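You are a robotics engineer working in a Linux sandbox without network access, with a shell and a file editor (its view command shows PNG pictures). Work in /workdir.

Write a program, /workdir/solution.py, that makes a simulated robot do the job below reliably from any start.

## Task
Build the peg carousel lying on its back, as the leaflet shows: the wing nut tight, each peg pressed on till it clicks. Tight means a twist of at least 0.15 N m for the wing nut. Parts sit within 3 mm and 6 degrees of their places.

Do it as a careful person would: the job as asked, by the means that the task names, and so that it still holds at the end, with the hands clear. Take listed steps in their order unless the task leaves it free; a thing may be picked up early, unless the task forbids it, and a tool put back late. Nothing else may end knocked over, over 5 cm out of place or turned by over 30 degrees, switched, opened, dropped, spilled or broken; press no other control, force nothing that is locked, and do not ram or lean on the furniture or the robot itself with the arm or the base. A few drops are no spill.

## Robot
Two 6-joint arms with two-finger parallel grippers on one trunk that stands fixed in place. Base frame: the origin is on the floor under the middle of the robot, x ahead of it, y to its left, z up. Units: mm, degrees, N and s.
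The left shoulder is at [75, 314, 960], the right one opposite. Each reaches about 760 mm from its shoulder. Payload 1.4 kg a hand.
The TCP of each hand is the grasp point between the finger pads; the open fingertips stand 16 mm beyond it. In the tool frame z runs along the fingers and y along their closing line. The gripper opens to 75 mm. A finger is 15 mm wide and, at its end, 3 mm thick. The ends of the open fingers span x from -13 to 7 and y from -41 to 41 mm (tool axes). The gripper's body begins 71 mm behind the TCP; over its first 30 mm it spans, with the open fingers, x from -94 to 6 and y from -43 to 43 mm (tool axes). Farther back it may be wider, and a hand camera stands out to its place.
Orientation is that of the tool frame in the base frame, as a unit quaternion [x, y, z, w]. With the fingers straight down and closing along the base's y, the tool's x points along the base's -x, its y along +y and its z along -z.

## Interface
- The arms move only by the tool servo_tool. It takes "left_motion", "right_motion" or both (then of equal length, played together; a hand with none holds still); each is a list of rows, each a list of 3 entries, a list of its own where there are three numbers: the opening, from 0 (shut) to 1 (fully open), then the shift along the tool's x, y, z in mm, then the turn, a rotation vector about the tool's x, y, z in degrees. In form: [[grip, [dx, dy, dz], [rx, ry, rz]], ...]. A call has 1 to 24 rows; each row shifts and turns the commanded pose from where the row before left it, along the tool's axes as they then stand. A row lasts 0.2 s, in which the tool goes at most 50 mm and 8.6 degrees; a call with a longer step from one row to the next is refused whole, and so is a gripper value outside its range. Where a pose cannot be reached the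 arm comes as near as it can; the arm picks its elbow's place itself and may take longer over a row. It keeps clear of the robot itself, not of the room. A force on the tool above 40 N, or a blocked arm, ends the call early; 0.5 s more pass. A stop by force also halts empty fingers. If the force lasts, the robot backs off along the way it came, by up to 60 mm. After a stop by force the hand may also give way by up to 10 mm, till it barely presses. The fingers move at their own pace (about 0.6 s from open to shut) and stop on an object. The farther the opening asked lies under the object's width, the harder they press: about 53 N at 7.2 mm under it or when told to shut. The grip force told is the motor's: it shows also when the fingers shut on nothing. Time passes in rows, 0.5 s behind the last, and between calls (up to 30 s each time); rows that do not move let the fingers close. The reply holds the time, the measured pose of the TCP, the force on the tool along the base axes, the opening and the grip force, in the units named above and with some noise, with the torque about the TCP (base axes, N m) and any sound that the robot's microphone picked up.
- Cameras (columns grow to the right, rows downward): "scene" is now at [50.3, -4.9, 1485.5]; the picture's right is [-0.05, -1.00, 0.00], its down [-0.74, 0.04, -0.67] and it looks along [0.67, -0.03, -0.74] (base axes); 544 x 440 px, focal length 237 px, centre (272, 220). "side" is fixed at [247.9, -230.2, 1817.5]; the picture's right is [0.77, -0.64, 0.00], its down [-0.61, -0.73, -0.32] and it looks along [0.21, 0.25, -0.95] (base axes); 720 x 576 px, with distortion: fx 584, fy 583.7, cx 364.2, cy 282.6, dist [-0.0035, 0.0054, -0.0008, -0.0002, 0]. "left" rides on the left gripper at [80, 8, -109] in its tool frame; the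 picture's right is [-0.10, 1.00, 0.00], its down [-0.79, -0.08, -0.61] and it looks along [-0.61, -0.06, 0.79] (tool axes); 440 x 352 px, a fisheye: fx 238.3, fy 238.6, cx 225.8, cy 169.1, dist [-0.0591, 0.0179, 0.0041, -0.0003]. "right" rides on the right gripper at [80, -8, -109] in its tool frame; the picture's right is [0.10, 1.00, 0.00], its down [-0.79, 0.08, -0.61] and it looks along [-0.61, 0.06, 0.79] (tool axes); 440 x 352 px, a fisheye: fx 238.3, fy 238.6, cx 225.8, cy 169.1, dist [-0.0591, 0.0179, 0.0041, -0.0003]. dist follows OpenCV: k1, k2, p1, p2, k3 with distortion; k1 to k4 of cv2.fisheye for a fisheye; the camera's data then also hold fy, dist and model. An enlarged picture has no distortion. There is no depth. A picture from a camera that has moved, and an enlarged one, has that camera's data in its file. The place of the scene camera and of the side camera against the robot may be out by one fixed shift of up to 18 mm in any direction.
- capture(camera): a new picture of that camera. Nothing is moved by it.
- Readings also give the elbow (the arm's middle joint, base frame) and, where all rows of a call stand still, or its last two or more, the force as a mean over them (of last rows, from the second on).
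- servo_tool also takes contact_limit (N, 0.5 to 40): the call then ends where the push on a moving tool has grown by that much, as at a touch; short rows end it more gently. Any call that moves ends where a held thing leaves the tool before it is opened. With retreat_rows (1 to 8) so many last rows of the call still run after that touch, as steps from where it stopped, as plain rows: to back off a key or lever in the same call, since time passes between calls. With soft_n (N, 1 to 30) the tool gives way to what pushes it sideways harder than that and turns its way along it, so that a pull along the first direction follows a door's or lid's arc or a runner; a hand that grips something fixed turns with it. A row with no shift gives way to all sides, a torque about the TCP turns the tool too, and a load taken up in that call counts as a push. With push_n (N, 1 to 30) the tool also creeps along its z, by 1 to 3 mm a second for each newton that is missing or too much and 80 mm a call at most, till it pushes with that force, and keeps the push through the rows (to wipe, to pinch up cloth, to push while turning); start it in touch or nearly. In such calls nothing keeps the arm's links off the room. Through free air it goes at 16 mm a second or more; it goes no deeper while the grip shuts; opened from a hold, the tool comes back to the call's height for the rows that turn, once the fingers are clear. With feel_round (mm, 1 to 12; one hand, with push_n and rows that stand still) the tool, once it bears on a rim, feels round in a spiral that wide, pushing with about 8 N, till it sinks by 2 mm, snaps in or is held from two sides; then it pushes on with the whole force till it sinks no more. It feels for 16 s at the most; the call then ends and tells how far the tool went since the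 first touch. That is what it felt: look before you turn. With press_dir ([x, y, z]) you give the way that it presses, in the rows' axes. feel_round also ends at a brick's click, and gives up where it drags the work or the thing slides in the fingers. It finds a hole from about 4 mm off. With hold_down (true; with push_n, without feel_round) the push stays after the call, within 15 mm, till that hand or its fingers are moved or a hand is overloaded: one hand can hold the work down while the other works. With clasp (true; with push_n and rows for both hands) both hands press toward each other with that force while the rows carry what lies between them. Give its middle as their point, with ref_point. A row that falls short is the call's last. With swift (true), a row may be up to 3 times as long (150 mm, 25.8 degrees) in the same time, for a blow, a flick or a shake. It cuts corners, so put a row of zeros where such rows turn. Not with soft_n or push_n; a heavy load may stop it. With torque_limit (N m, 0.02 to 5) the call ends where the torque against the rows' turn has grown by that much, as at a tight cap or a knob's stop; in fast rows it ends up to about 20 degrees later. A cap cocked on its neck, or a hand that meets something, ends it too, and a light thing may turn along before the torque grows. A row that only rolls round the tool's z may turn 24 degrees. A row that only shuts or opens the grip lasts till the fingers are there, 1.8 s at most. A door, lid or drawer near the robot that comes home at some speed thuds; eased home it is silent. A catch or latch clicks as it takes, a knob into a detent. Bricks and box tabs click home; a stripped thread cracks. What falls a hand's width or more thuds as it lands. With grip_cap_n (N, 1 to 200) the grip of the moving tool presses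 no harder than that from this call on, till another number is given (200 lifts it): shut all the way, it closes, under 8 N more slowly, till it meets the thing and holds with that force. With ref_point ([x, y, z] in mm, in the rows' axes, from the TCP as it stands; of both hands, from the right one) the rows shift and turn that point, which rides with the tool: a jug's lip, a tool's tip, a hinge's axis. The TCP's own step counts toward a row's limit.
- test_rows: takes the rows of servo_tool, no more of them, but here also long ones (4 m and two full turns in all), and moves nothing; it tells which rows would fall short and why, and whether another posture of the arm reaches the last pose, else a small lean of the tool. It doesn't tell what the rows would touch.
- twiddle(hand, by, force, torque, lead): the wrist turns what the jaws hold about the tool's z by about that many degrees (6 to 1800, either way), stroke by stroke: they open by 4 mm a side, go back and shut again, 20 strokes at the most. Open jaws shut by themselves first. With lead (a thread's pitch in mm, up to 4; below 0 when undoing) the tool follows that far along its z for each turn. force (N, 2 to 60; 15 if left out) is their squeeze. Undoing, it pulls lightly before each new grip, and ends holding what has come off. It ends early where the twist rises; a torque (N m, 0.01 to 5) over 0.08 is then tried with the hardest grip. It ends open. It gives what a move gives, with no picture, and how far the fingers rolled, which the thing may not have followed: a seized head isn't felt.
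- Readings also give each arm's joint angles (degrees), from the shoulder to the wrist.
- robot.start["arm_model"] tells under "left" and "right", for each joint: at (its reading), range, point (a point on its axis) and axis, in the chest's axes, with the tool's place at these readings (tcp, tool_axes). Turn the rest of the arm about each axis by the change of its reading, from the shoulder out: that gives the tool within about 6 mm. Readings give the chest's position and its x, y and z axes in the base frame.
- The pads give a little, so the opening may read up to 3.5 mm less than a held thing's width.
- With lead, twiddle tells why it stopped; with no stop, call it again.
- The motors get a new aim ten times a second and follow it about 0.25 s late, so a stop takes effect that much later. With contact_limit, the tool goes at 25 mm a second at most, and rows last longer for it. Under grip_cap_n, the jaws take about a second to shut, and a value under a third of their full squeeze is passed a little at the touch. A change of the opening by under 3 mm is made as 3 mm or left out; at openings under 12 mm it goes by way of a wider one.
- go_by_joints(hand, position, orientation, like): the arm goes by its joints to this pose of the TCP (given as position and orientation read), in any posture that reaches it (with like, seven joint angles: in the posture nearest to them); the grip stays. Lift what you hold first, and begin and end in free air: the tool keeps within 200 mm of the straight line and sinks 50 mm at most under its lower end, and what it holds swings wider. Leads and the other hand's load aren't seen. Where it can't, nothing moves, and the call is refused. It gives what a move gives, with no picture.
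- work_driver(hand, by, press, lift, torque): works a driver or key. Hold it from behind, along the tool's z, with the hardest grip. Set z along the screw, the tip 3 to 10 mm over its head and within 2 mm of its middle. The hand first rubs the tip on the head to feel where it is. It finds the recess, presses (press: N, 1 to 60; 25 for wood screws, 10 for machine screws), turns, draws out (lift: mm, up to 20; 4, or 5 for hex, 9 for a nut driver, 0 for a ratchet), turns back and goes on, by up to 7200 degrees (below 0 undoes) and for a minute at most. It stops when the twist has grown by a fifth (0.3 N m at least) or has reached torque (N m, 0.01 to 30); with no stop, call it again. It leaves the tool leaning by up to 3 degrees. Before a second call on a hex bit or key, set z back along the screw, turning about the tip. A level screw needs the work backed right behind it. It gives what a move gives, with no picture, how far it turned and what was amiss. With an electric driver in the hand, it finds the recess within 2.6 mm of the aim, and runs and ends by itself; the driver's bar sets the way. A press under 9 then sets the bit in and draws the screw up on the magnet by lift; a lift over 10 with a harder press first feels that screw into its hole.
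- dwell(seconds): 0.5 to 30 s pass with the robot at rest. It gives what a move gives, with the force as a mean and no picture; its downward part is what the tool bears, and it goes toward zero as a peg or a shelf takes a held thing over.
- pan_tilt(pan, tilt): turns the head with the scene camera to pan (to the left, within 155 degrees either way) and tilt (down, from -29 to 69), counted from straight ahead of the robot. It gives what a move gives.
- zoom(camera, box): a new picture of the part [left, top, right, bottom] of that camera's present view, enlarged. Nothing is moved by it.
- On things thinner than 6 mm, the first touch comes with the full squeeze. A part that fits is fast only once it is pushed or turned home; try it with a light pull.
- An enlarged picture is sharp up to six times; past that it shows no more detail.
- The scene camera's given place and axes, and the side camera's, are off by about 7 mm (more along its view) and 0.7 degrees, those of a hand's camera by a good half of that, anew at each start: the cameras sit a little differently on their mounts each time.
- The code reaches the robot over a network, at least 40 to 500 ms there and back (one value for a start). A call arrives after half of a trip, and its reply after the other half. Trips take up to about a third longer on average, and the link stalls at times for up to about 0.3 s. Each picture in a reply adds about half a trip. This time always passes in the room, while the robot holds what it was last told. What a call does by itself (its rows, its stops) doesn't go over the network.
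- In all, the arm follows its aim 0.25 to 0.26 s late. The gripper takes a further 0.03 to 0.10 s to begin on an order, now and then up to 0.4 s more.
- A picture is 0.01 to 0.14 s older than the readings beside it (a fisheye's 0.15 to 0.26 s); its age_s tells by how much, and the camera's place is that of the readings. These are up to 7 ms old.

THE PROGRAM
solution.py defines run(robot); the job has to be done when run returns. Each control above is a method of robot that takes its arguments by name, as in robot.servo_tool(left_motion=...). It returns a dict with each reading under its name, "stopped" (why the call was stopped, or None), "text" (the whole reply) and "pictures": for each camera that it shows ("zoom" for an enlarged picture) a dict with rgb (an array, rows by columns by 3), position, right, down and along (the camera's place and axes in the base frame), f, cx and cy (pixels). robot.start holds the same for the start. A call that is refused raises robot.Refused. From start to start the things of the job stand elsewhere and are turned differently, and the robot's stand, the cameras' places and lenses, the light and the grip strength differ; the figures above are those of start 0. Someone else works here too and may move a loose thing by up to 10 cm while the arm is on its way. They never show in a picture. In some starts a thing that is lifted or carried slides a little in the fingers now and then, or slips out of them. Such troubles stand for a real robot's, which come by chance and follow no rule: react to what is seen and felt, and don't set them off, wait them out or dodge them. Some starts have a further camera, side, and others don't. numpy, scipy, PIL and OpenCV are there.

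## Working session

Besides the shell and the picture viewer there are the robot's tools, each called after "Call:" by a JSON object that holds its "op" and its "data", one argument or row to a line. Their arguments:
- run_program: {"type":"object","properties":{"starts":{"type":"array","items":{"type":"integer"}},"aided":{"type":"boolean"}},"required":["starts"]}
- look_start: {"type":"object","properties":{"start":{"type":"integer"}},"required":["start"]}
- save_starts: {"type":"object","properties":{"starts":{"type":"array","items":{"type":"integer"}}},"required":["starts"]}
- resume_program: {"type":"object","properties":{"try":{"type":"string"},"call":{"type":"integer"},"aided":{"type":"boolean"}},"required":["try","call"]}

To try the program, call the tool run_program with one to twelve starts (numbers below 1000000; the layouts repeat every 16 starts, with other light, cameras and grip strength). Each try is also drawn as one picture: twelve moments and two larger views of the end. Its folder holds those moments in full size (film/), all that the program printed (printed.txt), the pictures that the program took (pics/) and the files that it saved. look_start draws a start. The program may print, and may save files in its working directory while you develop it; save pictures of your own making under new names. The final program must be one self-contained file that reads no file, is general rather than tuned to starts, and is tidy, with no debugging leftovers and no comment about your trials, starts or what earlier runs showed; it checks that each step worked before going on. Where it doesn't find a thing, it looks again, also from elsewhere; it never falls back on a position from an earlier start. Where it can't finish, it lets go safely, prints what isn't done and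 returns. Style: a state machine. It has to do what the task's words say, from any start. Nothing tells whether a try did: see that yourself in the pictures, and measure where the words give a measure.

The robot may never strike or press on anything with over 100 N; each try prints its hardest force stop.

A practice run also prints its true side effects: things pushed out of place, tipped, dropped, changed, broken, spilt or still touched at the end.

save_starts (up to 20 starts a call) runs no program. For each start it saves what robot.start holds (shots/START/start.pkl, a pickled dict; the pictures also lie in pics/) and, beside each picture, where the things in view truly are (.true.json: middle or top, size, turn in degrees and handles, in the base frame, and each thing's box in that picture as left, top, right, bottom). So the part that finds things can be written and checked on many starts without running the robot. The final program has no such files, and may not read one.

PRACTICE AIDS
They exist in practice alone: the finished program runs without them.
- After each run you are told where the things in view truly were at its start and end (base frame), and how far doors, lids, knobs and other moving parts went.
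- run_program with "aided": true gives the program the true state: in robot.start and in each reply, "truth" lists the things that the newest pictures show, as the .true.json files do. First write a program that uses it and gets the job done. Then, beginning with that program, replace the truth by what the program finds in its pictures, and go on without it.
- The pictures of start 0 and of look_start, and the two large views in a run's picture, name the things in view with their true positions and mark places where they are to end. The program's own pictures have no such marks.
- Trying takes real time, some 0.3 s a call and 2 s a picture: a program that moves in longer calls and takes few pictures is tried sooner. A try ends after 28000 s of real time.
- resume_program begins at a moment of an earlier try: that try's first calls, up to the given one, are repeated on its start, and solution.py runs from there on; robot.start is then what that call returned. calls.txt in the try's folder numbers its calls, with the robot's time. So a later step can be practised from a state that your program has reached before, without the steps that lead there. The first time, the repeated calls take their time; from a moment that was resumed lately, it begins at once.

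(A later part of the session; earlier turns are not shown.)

Call:
{"op": "run_program", "data": {
  "starts": [133,134,135,136,137,138,139,140,141,142,143,144],
  "aided": false
}}

```text
start 133: the program ran to its end; ended at 1714 s after 923 calls; force stops 0; side effects: none; picture: runs/046_start133/film.png
truly, at the start (base frame, mm): carousel hub middle [524.0, -21.0, 761.0], turned -149.0 degrees; carousel arm middle [417.0, 246.0, 758.0], turned -87.0 degrees; carousel arm middle [460.0, 248.0, 758.0], turned -87.0 degrees; carousel arm middle [503.0, 250.0, 758.0], turned -87.0 degrees; carousel arm middle [546.0, 252.0, 758.0], turned -87.0 degrees; carousel arm middle [589.0, 255.0, 758.0], turned -87.0 degrees; carousel arm middle [632.0, 257.0, 758.0], turned -87.0 degrees; locking disc middle [620.0, -278.0, 749.0], turned -97.0 degrees; swivel peg middle [465.0, -232.0, 781.0], turned -97.0 degrees; swivel peg middle [455.0, -307.0, 781.0], turned -97.0 degrees; swivel peg middle [446.0, -381.0, 781.0], turned -97.0 degrees; swivel peg middle [534.0, -241.0, 781.0], turned -97.0 degrees; swivel peg middle [525.0, -316.0, 781.0], turned -97.0 degrees; swivel peg middle [515.0, -390.0, 781.0], turned -97.0 degrees; wing nut middle [607.0, -382.0, 755.0], turned -97.0 degrees; peg tray middle [540.0, -318.0, 746.0], turned -97.0 degrees
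truly, at the end (base frame, mm): carousel hub middle [432.0, -53.0, 761.0], turned 123.0 degrees; carousel arm middle [531.0, -27.0, 754.0], turned 6.0 degrees; carousel arm middle [430.0, -94.0, 754.0], turned -119.0 degrees; carousel arm middle [393.0, -36.0, 754.0], turned -178.0 degrees; carousel arm middle [423.0, 24.0, 754.0], turned 125.0 degrees; carousel arm middle [492.0, 29.0, 754.0], turned 66.0 degrees; carousel arm middle [501.0, -91.0, 754.0], turned -56.0 degrees; locking disc middle [463.0, -34.0, 763.0], turned 68.0 degrees; swivel peg middle [511.0, 72.0, 795.0], turned 66.0 degrees; swivel peg middle [578.0, -22.0, 795.0], turned 6.0 degrees; swivel peg middle [347.0, -38.0, 795.0], turned -177.0 degrees; swivel peg middle [408.0, -135.0, 795.0], turned 61.0 degrees; swivel peg middle [396.0, 62.0, 795.0], turned -55.0 degrees; swivel peg middle [528.0, -130.0, 795.0], turned -55.0 degrees; wing nut middle [462.0, -33.0, 779.0], turned -38.0 degrees; peg tray middle [538.0, -318.0, 746.0], turned -97.0 degrees
The carousel is built.

start 134: the program ran to its end; ended at 1702 s after 1085 calls; force stops 0; side effects: none; picture: runs/046_start134/film.png
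truly, at the start (base frame, mm): carousel hub middle [584.0, -132.0, 761.0], turned -67.0 degrees; carousel arm middle [415.0, 192.0, 758.0], turned -89.0 degrees; carousel arm middle [458.0, 193.0, 758.0], turned -89.0 degrees; carousel arm middle [501.0, 193.0, 758.0], turned -89.0 degrees; carousel arm middle [544.0, 194.0, 758.0], turned -89.0 degrees; carousel arm middle [587.0, 194.0, 758.0], turned -89.0 degrees; carousel arm middle [630.0, 195.0, 758.0], turned -89.0 degrees; locking disc middle [576.0, -353.0, 749.0], turned -85.0 degrees; swivel peg middle [414.0, -342.0, 781.0], turned -85.0 degrees; swivel peg middle [421.0, -417.0, 781.0], turned -85.0 degrees; swivel peg middle [427.0, -491.0, 781.0], turned -85.0 degrees; swivel peg middle [484.0, -336.0, 781.0], turned -85.0 degrees; swivel peg middle [491.0, -410.0, 781.0], turned -85.0 degrees; swivel peg middle [497.0, -485.0, 781.0], turned -85.0 degrees; wing nut middle [585.0, -457.0, 755.0], turned -85.0 degrees; arm tray middle [523.0, 194.0, 746.0], turned -89.0 degrees
truly, at the end (base frame, mm): carousel hub middle [487.0, -88.0, 761.0], turned -55.0 degrees; carousel arm middle [388.0, -116.0, 754.0], turned -173.0 degrees; carousel arm middle [487.0, -46.0, 754.0], turned 64.0 degrees; carousel arm middle [526.0, -102.0, 754.0], turned 5.0 degrees; carousel arm middle [498.0, -165.0, 754.0], turned -52.0 degrees; carousel arm middle [429.0, -172.0, 754.0], turned -113.0 degrees; carousel arm middle [415.0, -53.0, 754.0], turned 128.0 degrees; locking disc middle [456.0, -108.0, 763.0], turned -97.0 degrees; swivel peg middle [342.0, -122.0, 795.0], turned 8.0 degrees; swivel peg middle [573.0, -98.0, 795.0], turned 5.0 degrees; swivel peg middle [387.0, -17.0, 795.0], turned -53.0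 degrees; swivel peg middle [507.0, -4.0, 795.0], turned 63.0 degrees; swivel peg middle [411.0, -215.0, 795.0], turned -114.0 degrees; swivel peg middle [527.0, -202.0, 795.0], turned -52.0 degrees; wing nut middle [457.0, -109.0, 779.0], turned 140.0 degrees; peg tray middle [505.0, -409.0, 746.0], turned -85.0 degrees
align: the arm will not line up
The carousel is built.

start 135: the program ran to its end; ended at 1729 s after 931 calls; force stops 0; side effects: none; picture: runs/046_start135/film.png
truly, at the start (base frame, mm): carousel hub middle [427.0, -163.0, 761.0], turned 138.0 degrees; carousel arm middle [271.0, 167.0, 758.0], turned -97.0 degrees; carousel arm middle [314.0, 162.0, 758.0], turned -97.0 degrees; carousel arm middle [357.0, 157.0, 758.0], turned -97.0 degrees; carousel arm middle [399.0, 152.0, 758.0], turned -97.0 degrees; carousel arm middle [442.0, 147.0, 758.0], turned -97.0 degrees; carousel arm middle [485.0, 141.0, 758.0], turned -97.0 degrees; locking disc middle [450.0, -370.0, 749.0], turned -90.0 degrees; swivel peg middle [290.0, -345.0, 781.0], turned -90.0 degrees; swivel peg middle [290.0, -420.0, 781.0], turned -90.0 degrees; swivel peg middle [290.0, -495.0, 781.0], turned -90.0 degrees; swivel peg middle [360.0, -345.0, 781.0], turned -90.0 degrees; swivel peg middle [360.0, -420.0, 781.0], turned -90.0 degrees; swivel peg middle [360.0, -495.0, 781.0], turned -90.0 degrees; wing nut middle [450.0, -475.0, 755.0], turned -90.0 degrees; arm tray middle [378.0, 155.0, 746.0], turned -97.0 degrees
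truly, at the end (base frame, mm): carousel hub middle [352.0, -87.0, 761.0], turned 2.0 degrees; carousel arm middle [322.0, -185.0, 754.0], turned -117.0 degrees; carousel arm middle [422.0, -121.0, 754.0], turned 1.0 degrees; carousel arm middle [317.0, -65.0, 754.0], turned 122.0 degrees; carousel arm middle [386.0, -63.0, 754.0], turned 61.0 degrees; carousel arm middle [389.0, -183.0, 754.0], turned -59.0 degrees; carousel arm middle [284.0, -126.0, 754.0], turned -178.0 degrees; locking disc middle [353.0, -123.0, 763.0], turned 68.0 degrees; swivel peg middle [409.0, -22.0, 795.0], turned 61.0 degrees; swivel peg middle [413.0, -223.0, 795.0], turned -58.0 degrees; swivel peg middle [237.0, -127.0, 795.0], turned 2.0 degrees; swivel peg middle [469.0, -120.0, 795.0], turned 1.0 degrees; swivel peg middle [301.0, -227.0, 795.0], turned 64.0 degrees; swivel peg middle [292.0, -25.0, 795.0], turned 122.0 degrees; wing nut middle [353.0, -124.0, 779.0], turned -164.0 degrees; peg tray middle [374.0, -419.0, 746.0], turned -90.0 degrees
The carousel is built.

start 136: the program ran to its end; ended at 1822 s after 1071 calls; force stops 0; side effects: none; picture: runs/046_start136/film.png
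truly, at the start (base frame, mm): carousel hub middle [422.0, 72.0, 761.0], turned 85.0 degrees; carousel arm middle [318.0, 397.0, 758.0], turned -98.0 degrees; carousel arm middle [361.0, 391.0, 758.0], turned -98.0 degrees; carousel arm middle [403.0, 384.0, 758.0], turned -98.0 degrees; carousel arm middle [446.0, 378.0, 758.0], turned -98.0 degrees; carousel arm middle [488.0, 372.0, 758.0], turned -98.0 degrees; carousel arm middle [531.0, 366.0, 758.0], turned -98.0 degrees; locking disc middle [493.0, -170.0, 749.0], turned -93.0 degrees; swivel peg middle [335.0, -138.0, 781.0], turned -93.0 degrees; swivel peg middle [331.0, -213.0, 781.0], turned -93.0 degrees; swivel peg middle [328.0, -288.0, 781.0], turned -93.0 degrees; swivel peg middle [404.0, -141.0, 781.0], turned -93.0 degrees; swivel peg middle [401.0, -216.0, 781.0], turned -93.0 degrees; swivel peg middle [398.0, -291.0, 781.0], turned -93.0 degrees; wing nut middle [488.0, -275.0, 755.0], turned -93.0 degrees; arm tray middle [425.0, 382.0, 746.0], turned -98.0 degrees
truly, at the end (base frame, mm): carousel hub middle [339.0, 38.0, 761.0], turned 140.0 degrees; carousel arm middle [417.0, 23.0, 754.0], turned -37.0 degrees; carousel arm middle [374.0, 135.0, 754.0], turned 82.0 degrees; carousel arm middle [310.0, 111.0, 754.0], turned 139.0 degrees; carousel arm middle [297.0, 42.0, 754.0], turned -159.0 degrees; carousel arm middle [352.0, -2.0, 754.0], turned -97.0 degrees; carousel arm middle [427.0, 91.0, 754.0], turned 23.0 degrees; locking disc middle [363.0, 66.0, 763.0], turned 91.0 degrees; swivel peg middle [470.0, 109.0, 795.0], turned 23.0 degrees; swivel peg middle [254.0, 25.0, 795.0], turned -158.0 degrees; swivel peg middle [454.0, -6.0, 795.0], turned 144.0 degrees; swivel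 peg middle [380.0, 181.0, 795.0], turned -98.0 degrees; swivel peg middle [274.0, 141.0, 795.0], turned 139.0 degrees; swivel peg middle [346.0, -48.0, 795.0], turned 83.0 degrees; wing nut middle [363.0, 66.0, 779.0], turned -18.0 degrees; arm tray middle [425.0, 382.0, 746.0], turned -98.0 degrees
fetch: a part is not where it was seen before
look_down: an arm is not where it was seen before
press: stopped in row 3 (right hand): the arm was blocked; the commanded pose is now the measured one
press: stopped in row 3 (right hand): the arm was blocked; the commanded pose is now the measured one
The carousel is built.

start 137: the program ran to its end; ended at 1368 s after 846 calls; force stops 0; side effects: none; picture: runs/046_start137/film.png
truly, at the start (base frame, mm): carousel hub middle [543.0, -87.0, 761.0], turned 22.0 degrees; carousel arm middle [424.0, 153.0, 758.0], turned -75.0 degrees; carousel arm middle [465.0, 165.0, 758.0], turned -75.0 degrees; carousel arm middle [507.0, 176.0, 758.0], turned -75.0 degrees; carousel arm middle [558.0, 179.0, 758.0], turned -79.0 degrees; carousel arm middle [590.0, 199.0, 758.0], turned -75.0 degrees; carousel arm middle [631.0, 211.0, 758.0], turned -75.0 degrees; locking disc middle [586.0, -301.0, 749.0], turned -86.0 degrees; swivel peg middle [424.0, -288.0, 781.0], turned -86.0 degrees; swivel peg middle [430.0, -363.0, 781.0], turned -86.0 degrees; swivel peg middle [436.0, -438.0, 781.0], turned -86.0 degrees; swivel peg middle [494.0, -283.0, 781.0], turned -86.0 degrees; swivel peg middle [500.0, -357.0, 781.0], turned -86.0 degrees; swivel peg middle [506.0, -432.0, 781.0], turned -86.0 degrees; wing nut middle [594.0, -405.0, 755.0], turned -86.0 degrees; arm tray middle [527.0, 182.0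, 746.0], turned -75.0 degrees
truly, at the end (base frame, mm): carousel hub middle [490.0, -63.0, 761.0], turned -58.0 degrees; carousel arm middle [390.0, -87.0, 754.0], turned -175.0 degrees; carousel arm middle [492.0, -22.0, 754.0], turned 61.0 degrees; carousel arm middle [528.0, -80.0, 754.0], turned 1.0 degrees; carousel arm middle [497.0, -140.0, 754.0], turned -56.0 degrees; carousel arm middle [428.0, -144.0, 754.0], turned -115.0 degrees; carousel arm middle [422.0, -24.0, 754.0], turned 122.0 degrees; locking disc middle [458.0, -82.0, 763.0], turned -58.0 degrees; swivel peg middle [515.0, 19.0, 795.0], turned -120.0 degrees; swivel peg middle [409.0, -186.0, 795.0], turned -114.0 degrees; swivel peg middle [523.0, -179.0, 795.0], turned -56.0 degrees; swivel peg middle [343.0, -91.0, 795.0], turned -174.0 degrees; swivel peg middle [575.0, -80.0, 795.0], turned 2.0 degrees; swivel peg middle [397.0, 16.0, 795.0], turned -58.0 degrees; wing nut middle [459.0, -82.0, 779.0], turned 138.0 degrees; peg tray middle [513.0, -356.0, 746.0], turned -86.0 degrees
The carousel is built.

start 138: the program ran to its end; ended at 1504 s after 916 calls; force stops 0; side effects: none; picture: runs/046_start138/film.png
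truly, at the start (base frame, mm): carousel hub middle [497.0, 2.0, 761.0], turned -159.0 degrees; carousel arm middle [314.0, 346.0, 758.0], turned -92.0 degrees; carousel arm middle [357.0, 345.0, 758.0], turned -92.0 degrees; carousel arm middle [400.0, 343.0, 758.0], turned -92.0 degrees; carousel arm middle [443.0, 341.0, 758.0], turned -92.0 degrees; carousel arm middle [486.0, 340.0, 758.0], turned -92.0 degrees; carousel arm middle [529.0, 338.0, 758.0], turned -92.0 degrees; locking disc middle [507.0, -220.0, 749.0], turned -93.0 degrees; swivel peg middle [349.0, -186.0, 781.0], turned -93.0 degrees; swivel peg middle [345.0, -261.0, 781.0], turned -93.0 degrees; swivel peg middle [341.0, -336.0, 781.0], turned -93.0 degrees; swivel peg middle [419.0, -190.0, 781.0], turned -93.0 degrees; swivel peg middle [415.0, -265.0, 781.0], turned -93.0 degrees; swivel peg middle [410.0, -340.0, 781.0], turned -93.0 degrees; wing nut middle [501.0, -325.0, 755.0], turned -93.0 degrees; arm tray middle [422.0, 342.0, 746.0], turned -92.0 degrees
truly, at the end (base frame, mm): carousel hub middle [391.0, 51.0, 761.0], turned -72.0 degrees; carousel arm middle [288.0, 51.0, 754.0], turned 171.0 degrees; carousel arm middle [401.0, 93.0, 754.0], turned 51.0 degrees; carousel arm middle [312.0, -13.0, 754.0], turned -129.0 degrees; carousel arm middle [424.0, 27.0, 754.0], turned -11.0 degrees; carousel arm middle [380.0, -25.0, 754.0], turned -69.0 degrees; carousel arm middle [333.0, 104.0, 754.0], turned 111.0 degrees; locking disc middle [356.0, 40.0, 763.0], turned -87.0 degrees; swivel peg middle [283.0, -50.0, 795.0], turned 52.0 degrees; swivel peg middle [431.0, 129.0, 795.0], turned -129.0 degrees; swivel peg middle [470.0, 18.0, 795.0], turned -8.0 degrees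; swivel peg middle [242.0, 59.0, 795.0], turned 172.0 degrees; swivel peg middle [397.0, -69.0, 795.0], turned 112.0 degrees; swivel peg middle [316.0, 148.0, 795.0], turned -68.0 degrees; wing nut middle [356.0, 40.0, 779.0], turned 129.0 degrees; arm tray middle [422.0, 342.0, 746.0], turned -92.0 degrees
The carousel is built.

start 139: the program ran to its end; ended at 1749 s after 980 calls; force stops 0; side effects: none; picture: runs/046_start139/film.png
truly, at the start (base frame, mm): carousel hub middle [499.0, -86.0, 761.0], turned 128.0 degrees; carousel arm middle [417.0, 227.0, 758.0], turned -96.0 degrees; carousel arm middle [460.0, 222.0, 758.0], turned -96.0 degrees; carousel arm middle [492.0, 205.0, 758.0], turned 82.0 degrees; carousel arm middle [546.0, 213.0, 758.0], turned -96.0 degrees; carousel arm middle [588.0, 208.0, 758.0], turned -96.0 degrees; carousel arm middle [631.0, 204.0, 758.0], turned -96.0 degrees; locking disc middle [592.0, -306.0, 749.0], turned -90.0 degrees; swivel peg middle [432.0, -282.0, 781.0], turned -90.0 degrees; swivel peg middle [432.0, -357.0, 781.0], turned -90.0 degrees; swivel peg middle [433.0, -432.0, 781.0], turned -90.0 degrees; swivel peg middle [502.0, -281.0, 781.0], turned -90.0 degrees; swivel peg middle [502.0, -356.0, 781.0], turned -90.0 degrees; swivel peg middle [503.0, -431.0, 781.0], turned -90.0 degrees; wing nut middle [593.0, -411.0, 755.0], turned -90.0 degrees; peg tray middle [517.0, -356.0, 746.0], turned -90.0 degrees
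truly, at the end (base frame, mm): carousel hub middle [432.0, -98.0, 761.0], turned 136.0 degrees; carousel arm middle [523.0, -50.0, 754.0], turned 19.0 degrees; carousel arm middle [390.0, -90.0, 754.0], turned -165.0 degrees; carousel arm middle [406.0, -25.0, 754.0], turned 139.0 degrees; carousel arm middle [441.0, -138.0, 754.0], turned -104.0 degrees; carousel arm middle [472.0, -3.0, 754.0], turned 79.0 degrees; carousel arm middle [509.0, -118.0, 754.0], turned -41.0 degrees; locking disc middle [457.0, -71.0, 763.0], turned 129.0 degrees; swivel peg middle [430.0, -184.0, 795.0], turned 76.0 degrees; swivel peg middle [567.0, -35.0, 795.0], turned 19.0 degrees; swivel peg middle [544.0, -148.0, 795.0], turned -42.0 degrees; swivel peg middle [480.0, 42.0, 795.0], turned -101.0 degrees; swivel peg middle [345.0, -102.0, 795.0], turned 16.0 degrees; swivel peg middle [371.0, 5.0, 795.0], turned -41.0 degrees; wing nut middle [458.0, -72.0, 779.0], turned -22.0 degrees; peg tray middle [516.0, -356.0, 746.0], turned -90.0 degrees
The carousel is built.

start 140: the program ran to its end; ended at 1347 s after 838 calls; force stops 0; side effects: none; picture: runs/046_start140/film.png
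truly, at the start (base frame, mm): carousel hub middle [529.0, -46.0, 761.0], turned -88.0 degrees; carousel arm middle [412.0, 195.0, 758.0], turned -58.0 degrees; carousel arm middle [448.0, 217.0, 758.0], turned -58.0 degrees; carousel arm middle [485.0, 240.0, 758.0], turned -58.0 degrees; carousel arm middle [522.0, 262.0, 758.0], turned -58.0 degrees; carousel arm middle [558.0, 285.0, 758.0], turned -58.0 degrees; carousel arm middle [595.0, 307.0, 758.0], turned -58.0 degrees; locking disc middle [573.0, -270.0, 749.0], turned -96.0 degrees; swivel peg middle [417.0, -228.0, 781.0], turned -96.0 degrees; swivel peg middle [409.0, -303.0, 781.0], turned -96.0 degrees; swivel peg middle [401.0, -377.0, 781.0], turned -96.0 degrees; swivel peg middle [486.0, -235.0, 781.0], turned -96.0 degrees; swivel peg middle [478.0, -310.0, 781.0], turned -96.0 degrees; swivel peg middle [471.0, -385.0, 781.0], turned -96.0 degrees; wing nut middle [562.0, -374.0, 755.0], turned -96.0 degrees; arm tray middle [503.0, 251.0, 746.0], turned -58.0 degrees
truly, at the end (base frame, mm): carousel hub middle [406.0, -1.0, 761.0], turned 20.0 degrees; carousel arm middle [408.0, -104.0, 754.0], turned -98.0 degrees; carousel arm middle [367.0, 10.0, 754.0], turned 138.0 degrees; carousel arm middle [432.0, 33.0, 754.0], turned 79.0 degrees; carousel arm middle [483.0, -11.0, 754.0], turned 23.0 degrees; carousel arm middle [472.0, -79.0, 754.0], turned -38.0 degrees; carousel arm middle [354.0, -61.0, 754.0], turned -158.0 degrees; locking disc middle [418.0, -36.0, 763.0], turned 119.0 degrees; swivel peg middle [332.0, 41.0, 795.0], turned 138.0 degrees; swivel peg middle [402.0, -150.0, 795.0], turned -98.0 degrees; swivel peg middle [526.0, 7.0, 795.0], turned 22.0 degrees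; swivel peg middle [509.0, -107.0, 795.0], turned 143.0 degrees; swivel peg middle [441.0, 79.0, 795.0], turned -101.0 degrees; swivel peg middle [311.0, -78.0, 795.0], turned -158.0 degrees; wing nut middle [419.0, -36.0, 779.0], turned -137.0 degrees; peg tray middle [492.0, -311.0, 746.0], turned -96.0 degrees
The carousel is built.

start 141: the program ran to its end; ended at 1426 s after 909 calls; force stops 0; side effects: none; picture: runs/046_start141/film.png
truly, at the start (base frame, mm): carousel hub middle [436.0, 59.0, 761.0], turned 0.0 degrees; carousel arm middle [316.0, 343.0, 758.0], turned -92.0 degrees; carousel arm middle [359.0, 341.0, 758.0], turned -92.0 degrees; carousel arm middle [402.0, 339.0, 758.0], turned -92.0 degrees; carousel arm middle [445.0, 338.0, 758.0], turned -92.0 degrees; carousel arm middle [488.0, 336.0, 758.0], turned -92.0 degrees; carousel arm middle [531.0, 334.0, 758.0], turned -92.0 degrees; locking disc middle [524.0, -212.0, 749.0], turned -93.0 degrees; swivel peg middle [366.0, -177.0, 781.0], turned -93.0 degrees; swivel peg middle [361.0, -252.0, 781.0], turned -93.0 degrees; swivel peg middle [357.0, -327.0, 781.0], turned -93.0 degrees; swivel peg middle [436.0, -182.0, 781.0], turned -93.0 degrees; swivel peg middle [431.0, -256.0, 781.0], turned -93.0 degrees; swivel peg middle [427.0, -331.0, 781.0], turned -93.0 degrees; wing nut middle [518.0, -317.0, 755.0], turned -93.0 degrees; arm tray middle [424.0, 339.0, 746.0], turned -92.0 degrees
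truly, at the end (base frame, mm): carousel hub middle [389.0, 41.0, 761.0], turned -104.0 degrees; carousel arm middle [302.0, 97.0, 754.0], turned 139.0 degrees; carousel arm middle [419.0, 71.0, 754.0], turned 19.0 degrees; carousel arm middle [404.0, 3.0, 754.0], turned -42.0 degrees; carousel arm middle [338.0, -17.0, 754.0], turned -101.0 degrees; carousel arm middle [287.0, 30.0, 754.0], turned -162.0 degrees; carousel arm middle [368.0, 118.0, 754.0], turned 79.0 degrees; locking disc middle [353.0, 51.0, 763.0], turned 1.0 degrees; swivel peg middle [243.0, 15.0, 795.0], turned 19.0 degrees; swivel peg middle [464.0, 86.0, 795.0], turned -161.0 degrees; swivel peg middle [377.0, 164.0, 795.0], turned -101.0 degrees; swivel peg middle [267.0, 127.0, 795.0], turned 138.0 degrees; swivel peg middle [329.0, -63.0, 795.0], turned 79.0 degrees; swivel peg middle [439.0, -27.0, 795.0], turned -40.0 degrees; wing nut middle [353.0, 50.0, 779.0], turned 98.0 degrees; arm tray middle [424.0, 339.0, 746.0], turned -92.0 degrees
The carousel is built.

start 142: the program ran to its end; ended at 1844 s after 1082 calls; force stops 0; side effects: none; picture: runs/046_start142/film.png
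truly, at the start (base frame, mm): carousel hub middle [542.0, -75.0, 761.0], turned 14.0 degrees; carousel arm middle [422.0, 216.0, 758.0], turned -92.0 degrees; carousel arm middle [465.0, 215.0, 758.0], turned -92.0 degrees; carousel arm middle [508.0, 214.0, 758.0], turned -92.0 degrees; carousel arm middle [551.0, 212.0, 758.0], turned -92.0 degrees; carousel arm middle [594.0, 211.0, 758.0], turned -92.0 degrees; carousel arm middle [637.0, 210.0, 758.0], turned -92.0 degrees; locking disc middle [569.0, -306.0, 749.0], turned -81.0 degrees; swivel peg middle [407.0, -305.0, 781.0], turned -81.0 degrees; swivel peg middle [419.0, -379.0, 781.0], turned -81.0 degrees; swivel peg middle [430.0, -453.0, 781.0], turned -81.0 degrees; swivel peg middle [476.0, -295.0, 781.0], turned -81.0 degrees; swivel peg middle [488.0, -369.0, 781.0], turned -81.0 degrees; swivel peg middle [499.0, -443.0, 781.0], turned -81.0 degrees; wing nut middle [585.0, -409.0, 755.0], turned -81.0 degrees; peg tray middle [503.0, -366.0, 746.0], turned -81.0 degrees
truly, at the end (base frame, mm): carousel hub middle [488.0, -57.0, 761.0], turned -56.0 degrees; carousel arm middle [389.0, -85.0, 754.0], turned -173.0 degrees; carousel arm middle [489.0, -17.0, 754.0], turned 62.0 degrees; carousel arm middle [526.0, -75.0, 754.0], turned 2.0 degrees; carousel arm middle [498.0, -134.0, 754.0], turned -53.0 degrees; carousel arm middle [429.0, -141.0, 754.0], turned -113.0 degrees; carousel arm middle [417.0, -21.0, 754.0], turned 126.0 degrees; locking disc middle [458.0, -78.0, 763.0], turned 40.0 degrees; swivel peg middle [511.0, 24.0, 795.0], turned -119.0 degrees; swivel peg middle [411.0, -184.0, 795.0], turned 67.0 degrees; swivel peg middle [525.0, -172.0, 795.0], turned -54.0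 degrees; swivel peg middle [342.0, -91.0, 795.0], turned -173.0 degrees; swivel peg middle [573.0, -73.0, 795.0], turned 2.0 degrees; swivel peg middle [389.0, 16.0, 795.0], turned -54.0 degrees; wing nut middle [457.0, -78.0, 779.0], turned 140.0 degrees; peg tray middle [502.0, -366.0, 746.0], turned -81.0 degrees
align: the peg will not line up
lift_off: the peg will not go down
The carousel is built.

start 143: the program ran to its end; ended at 1534 s after 953 calls; force stops 0; side effects: none; picture: runs/046_start143/film.png
truly, at the start (base frame, mm): carousel hub middle [474.0, -80.0, 761.0], turned -160.0 degrees; carousel arm middle [354.0, 178.0, 758.0], turned -92.0 degrees; carousel arm middle [397.0, 177.0, 758.0], turned -92.0 degrees; carousel arm middle [440.0, 175.0, 758.0], turned -92.0 degrees; carousel arm middle [483.0, 174.0, 758.0], turned -92.0 degrees; carousel arm middle [526.0, 173.0, 758.0], turned -92.0 degrees; carousel arm middle [569.0, 172.0, 758.0], turned -92.0 degrees; locking disc middle [550.0, -320.0, 749.0], turned -90.0 degrees; swivel peg middle [390.0, -295.0, 781.0], turned -90.0 degrees; swivel peg middle [390.0, -370.0, 781.0], turned -90.0 degrees; swivel peg middle [390.0, -445.0, 781.0], turned -90.0 degrees; swivel peg middle [460.0, -295.0, 781.0], turned -90.0 degrees; swivel peg middle [460.0, -370.0, 781.0], turned -90.0 degrees; swivel peg middle [460.0, -445.0, 781.0], turned -90.0 degrees; wing nut middle [550.0, -425.0, 755.0], turned -90.0 degrees; peg tray middle [475.0, -370.0, 746.0], turned -90.0 degrees
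truly, at the end (base frame, mm): carousel hub middle [407.0, -61.0, 761.0], turned 18.0 degrees; carousel arm middle [407.0, -164.0, 754.0], turned -99.0 degrees; carousel arm middle [368.0, -49.0, 754.0], turned 137.0 degrees; carousel arm middle [434.0, -28.0, 754.0], turned 77.0 degrees; carousel arm middle [484.0, -73.0, 754.0], turned 20.0 degrees; carousel arm middle [472.0, -140.0, 754.0], turned -39.0 degrees; carousel arm middle [354.0, -119.0, 754.0], turned -159.0 degrees; locking disc middle [419.0, -96.0, 763.0], turned 1.0 degrees; swivel peg middle [508.0, -170.0, 795.0], turned 141.0 degrees; swivel peg middle [445.0, 18.0, 795.0], turned 77.0 degrees; swivel peg middle [335.0, -17.0, 795.0], turned -44.0 degrees; swivel peg middle [399.0, -210.0, 795.0], turned -98.0 degrees; swivel peg middle [527.0, -57.0, 795.0], turned 21.0 degrees; swivel peg middle [310.0, -135.0, 795.0], turned 21.0 degrees; wing nut middle [419.0, -96.0, 779.0], turned -148.0 degrees; peg tray middle [474.0, -370.0, 746.0], turned -90.0 degrees
The carousel is built.

start 144: the program ran to its end; ended at 1548 s after 898 calls; force stops 0; side effects: none; picture: runs/046_start144/film.png
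truly, at the start (base frame, mm): carousel hub middle [474.0, 116.0, 761.0], turned 79.0 degrees; carousel arm middle [414.0, 337.0, 758.0], turned -95.0 degrees; carousel arm middle [457.0, 333.0, 758.0], turned -95.0 degrees; carousel arm middle [500.0, 330.0, 758.0], turned -95.0 degrees; carousel arm middle [543.0, 326.0, 758.0], turned -95.0 degrees; carousel arm middle [586.0, 323.0, 758.0], turned -95.0 degrees; carousel arm middle [629.0, 319.0, 758.0], turned -95.0 degrees; locking disc middle [623.0, -160.0, 749.0], turned -91.0 degrees; swivel peg middle [463.0, -133.0, 781.0], turned -91.0 degrees; swivel peg middle [462.0, -208.0, 781.0], turned -91.0 degrees; swivel peg middle [462.0, -283.0, 781.0], turned -91.0 degrees; swivel peg middle [533.0, -134.0, 781.0], turned -91.0 degrees; swivel peg middle [532.0, -209.0, 781.0], turned -91.0 degrees; swivel peg middle [532.0, -284.0, 781.0], turned -91.0 degrees; wing nut middle [622.0, -265.0, 755.0], turned -91.0 degrees; arm tray middle [522.0, 328.0, 746.0], turned -95.0 degrees
truly, at the end (base frame, mm): carousel hub middle [398.0, 44.0, 761.0], turned 115.0 degrees; carousel arm middle [500.0, 56.0, 754.0], turned -2.0 degrees; carousel arm middle [400.0, 122.0, 754.0], turned 118.0 degrees; carousel arm middle [362.0, 65.0, 754.0], turned 176.0 degrees; carousel arm middle [463.0, -1.0, 754.0], turned -62.0 degrees; carousel arm middle [392.0, 3.0, 754.0], turned -124.0 degrees; carousel arm middle [469.0, 118.0, 754.0], turned 58.0 degrees; locking disc middle [431.0, 60.0, 763.0], turned 77.0 degrees; swivel peg middle [547.0, 55.0, 795.0], turned -2.0 degrees; swivel peg middle [316.0, 69.0, 795.0], turned 176.0 degrees; swivel peg middle [379.0, 163.0, 795.0], turned 117.0 degrees; swivel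 peg middle [485.0, -43.0, 795.0], turned -61.0 degrees; swivel peg middle [366.0, -36.0, 795.0], turned -124.0 degrees; swivel peg middle [494.0, 158.0, 795.0], turned 58.0 degrees; wing nut middle [432.0, 60.0, 779.0], turned -51.0 degrees; arm tray middle [522.0, 328.0, 746.0], turned -95.0 degrees
fetch: a part is not where it was seen before
The carousel is built.
```

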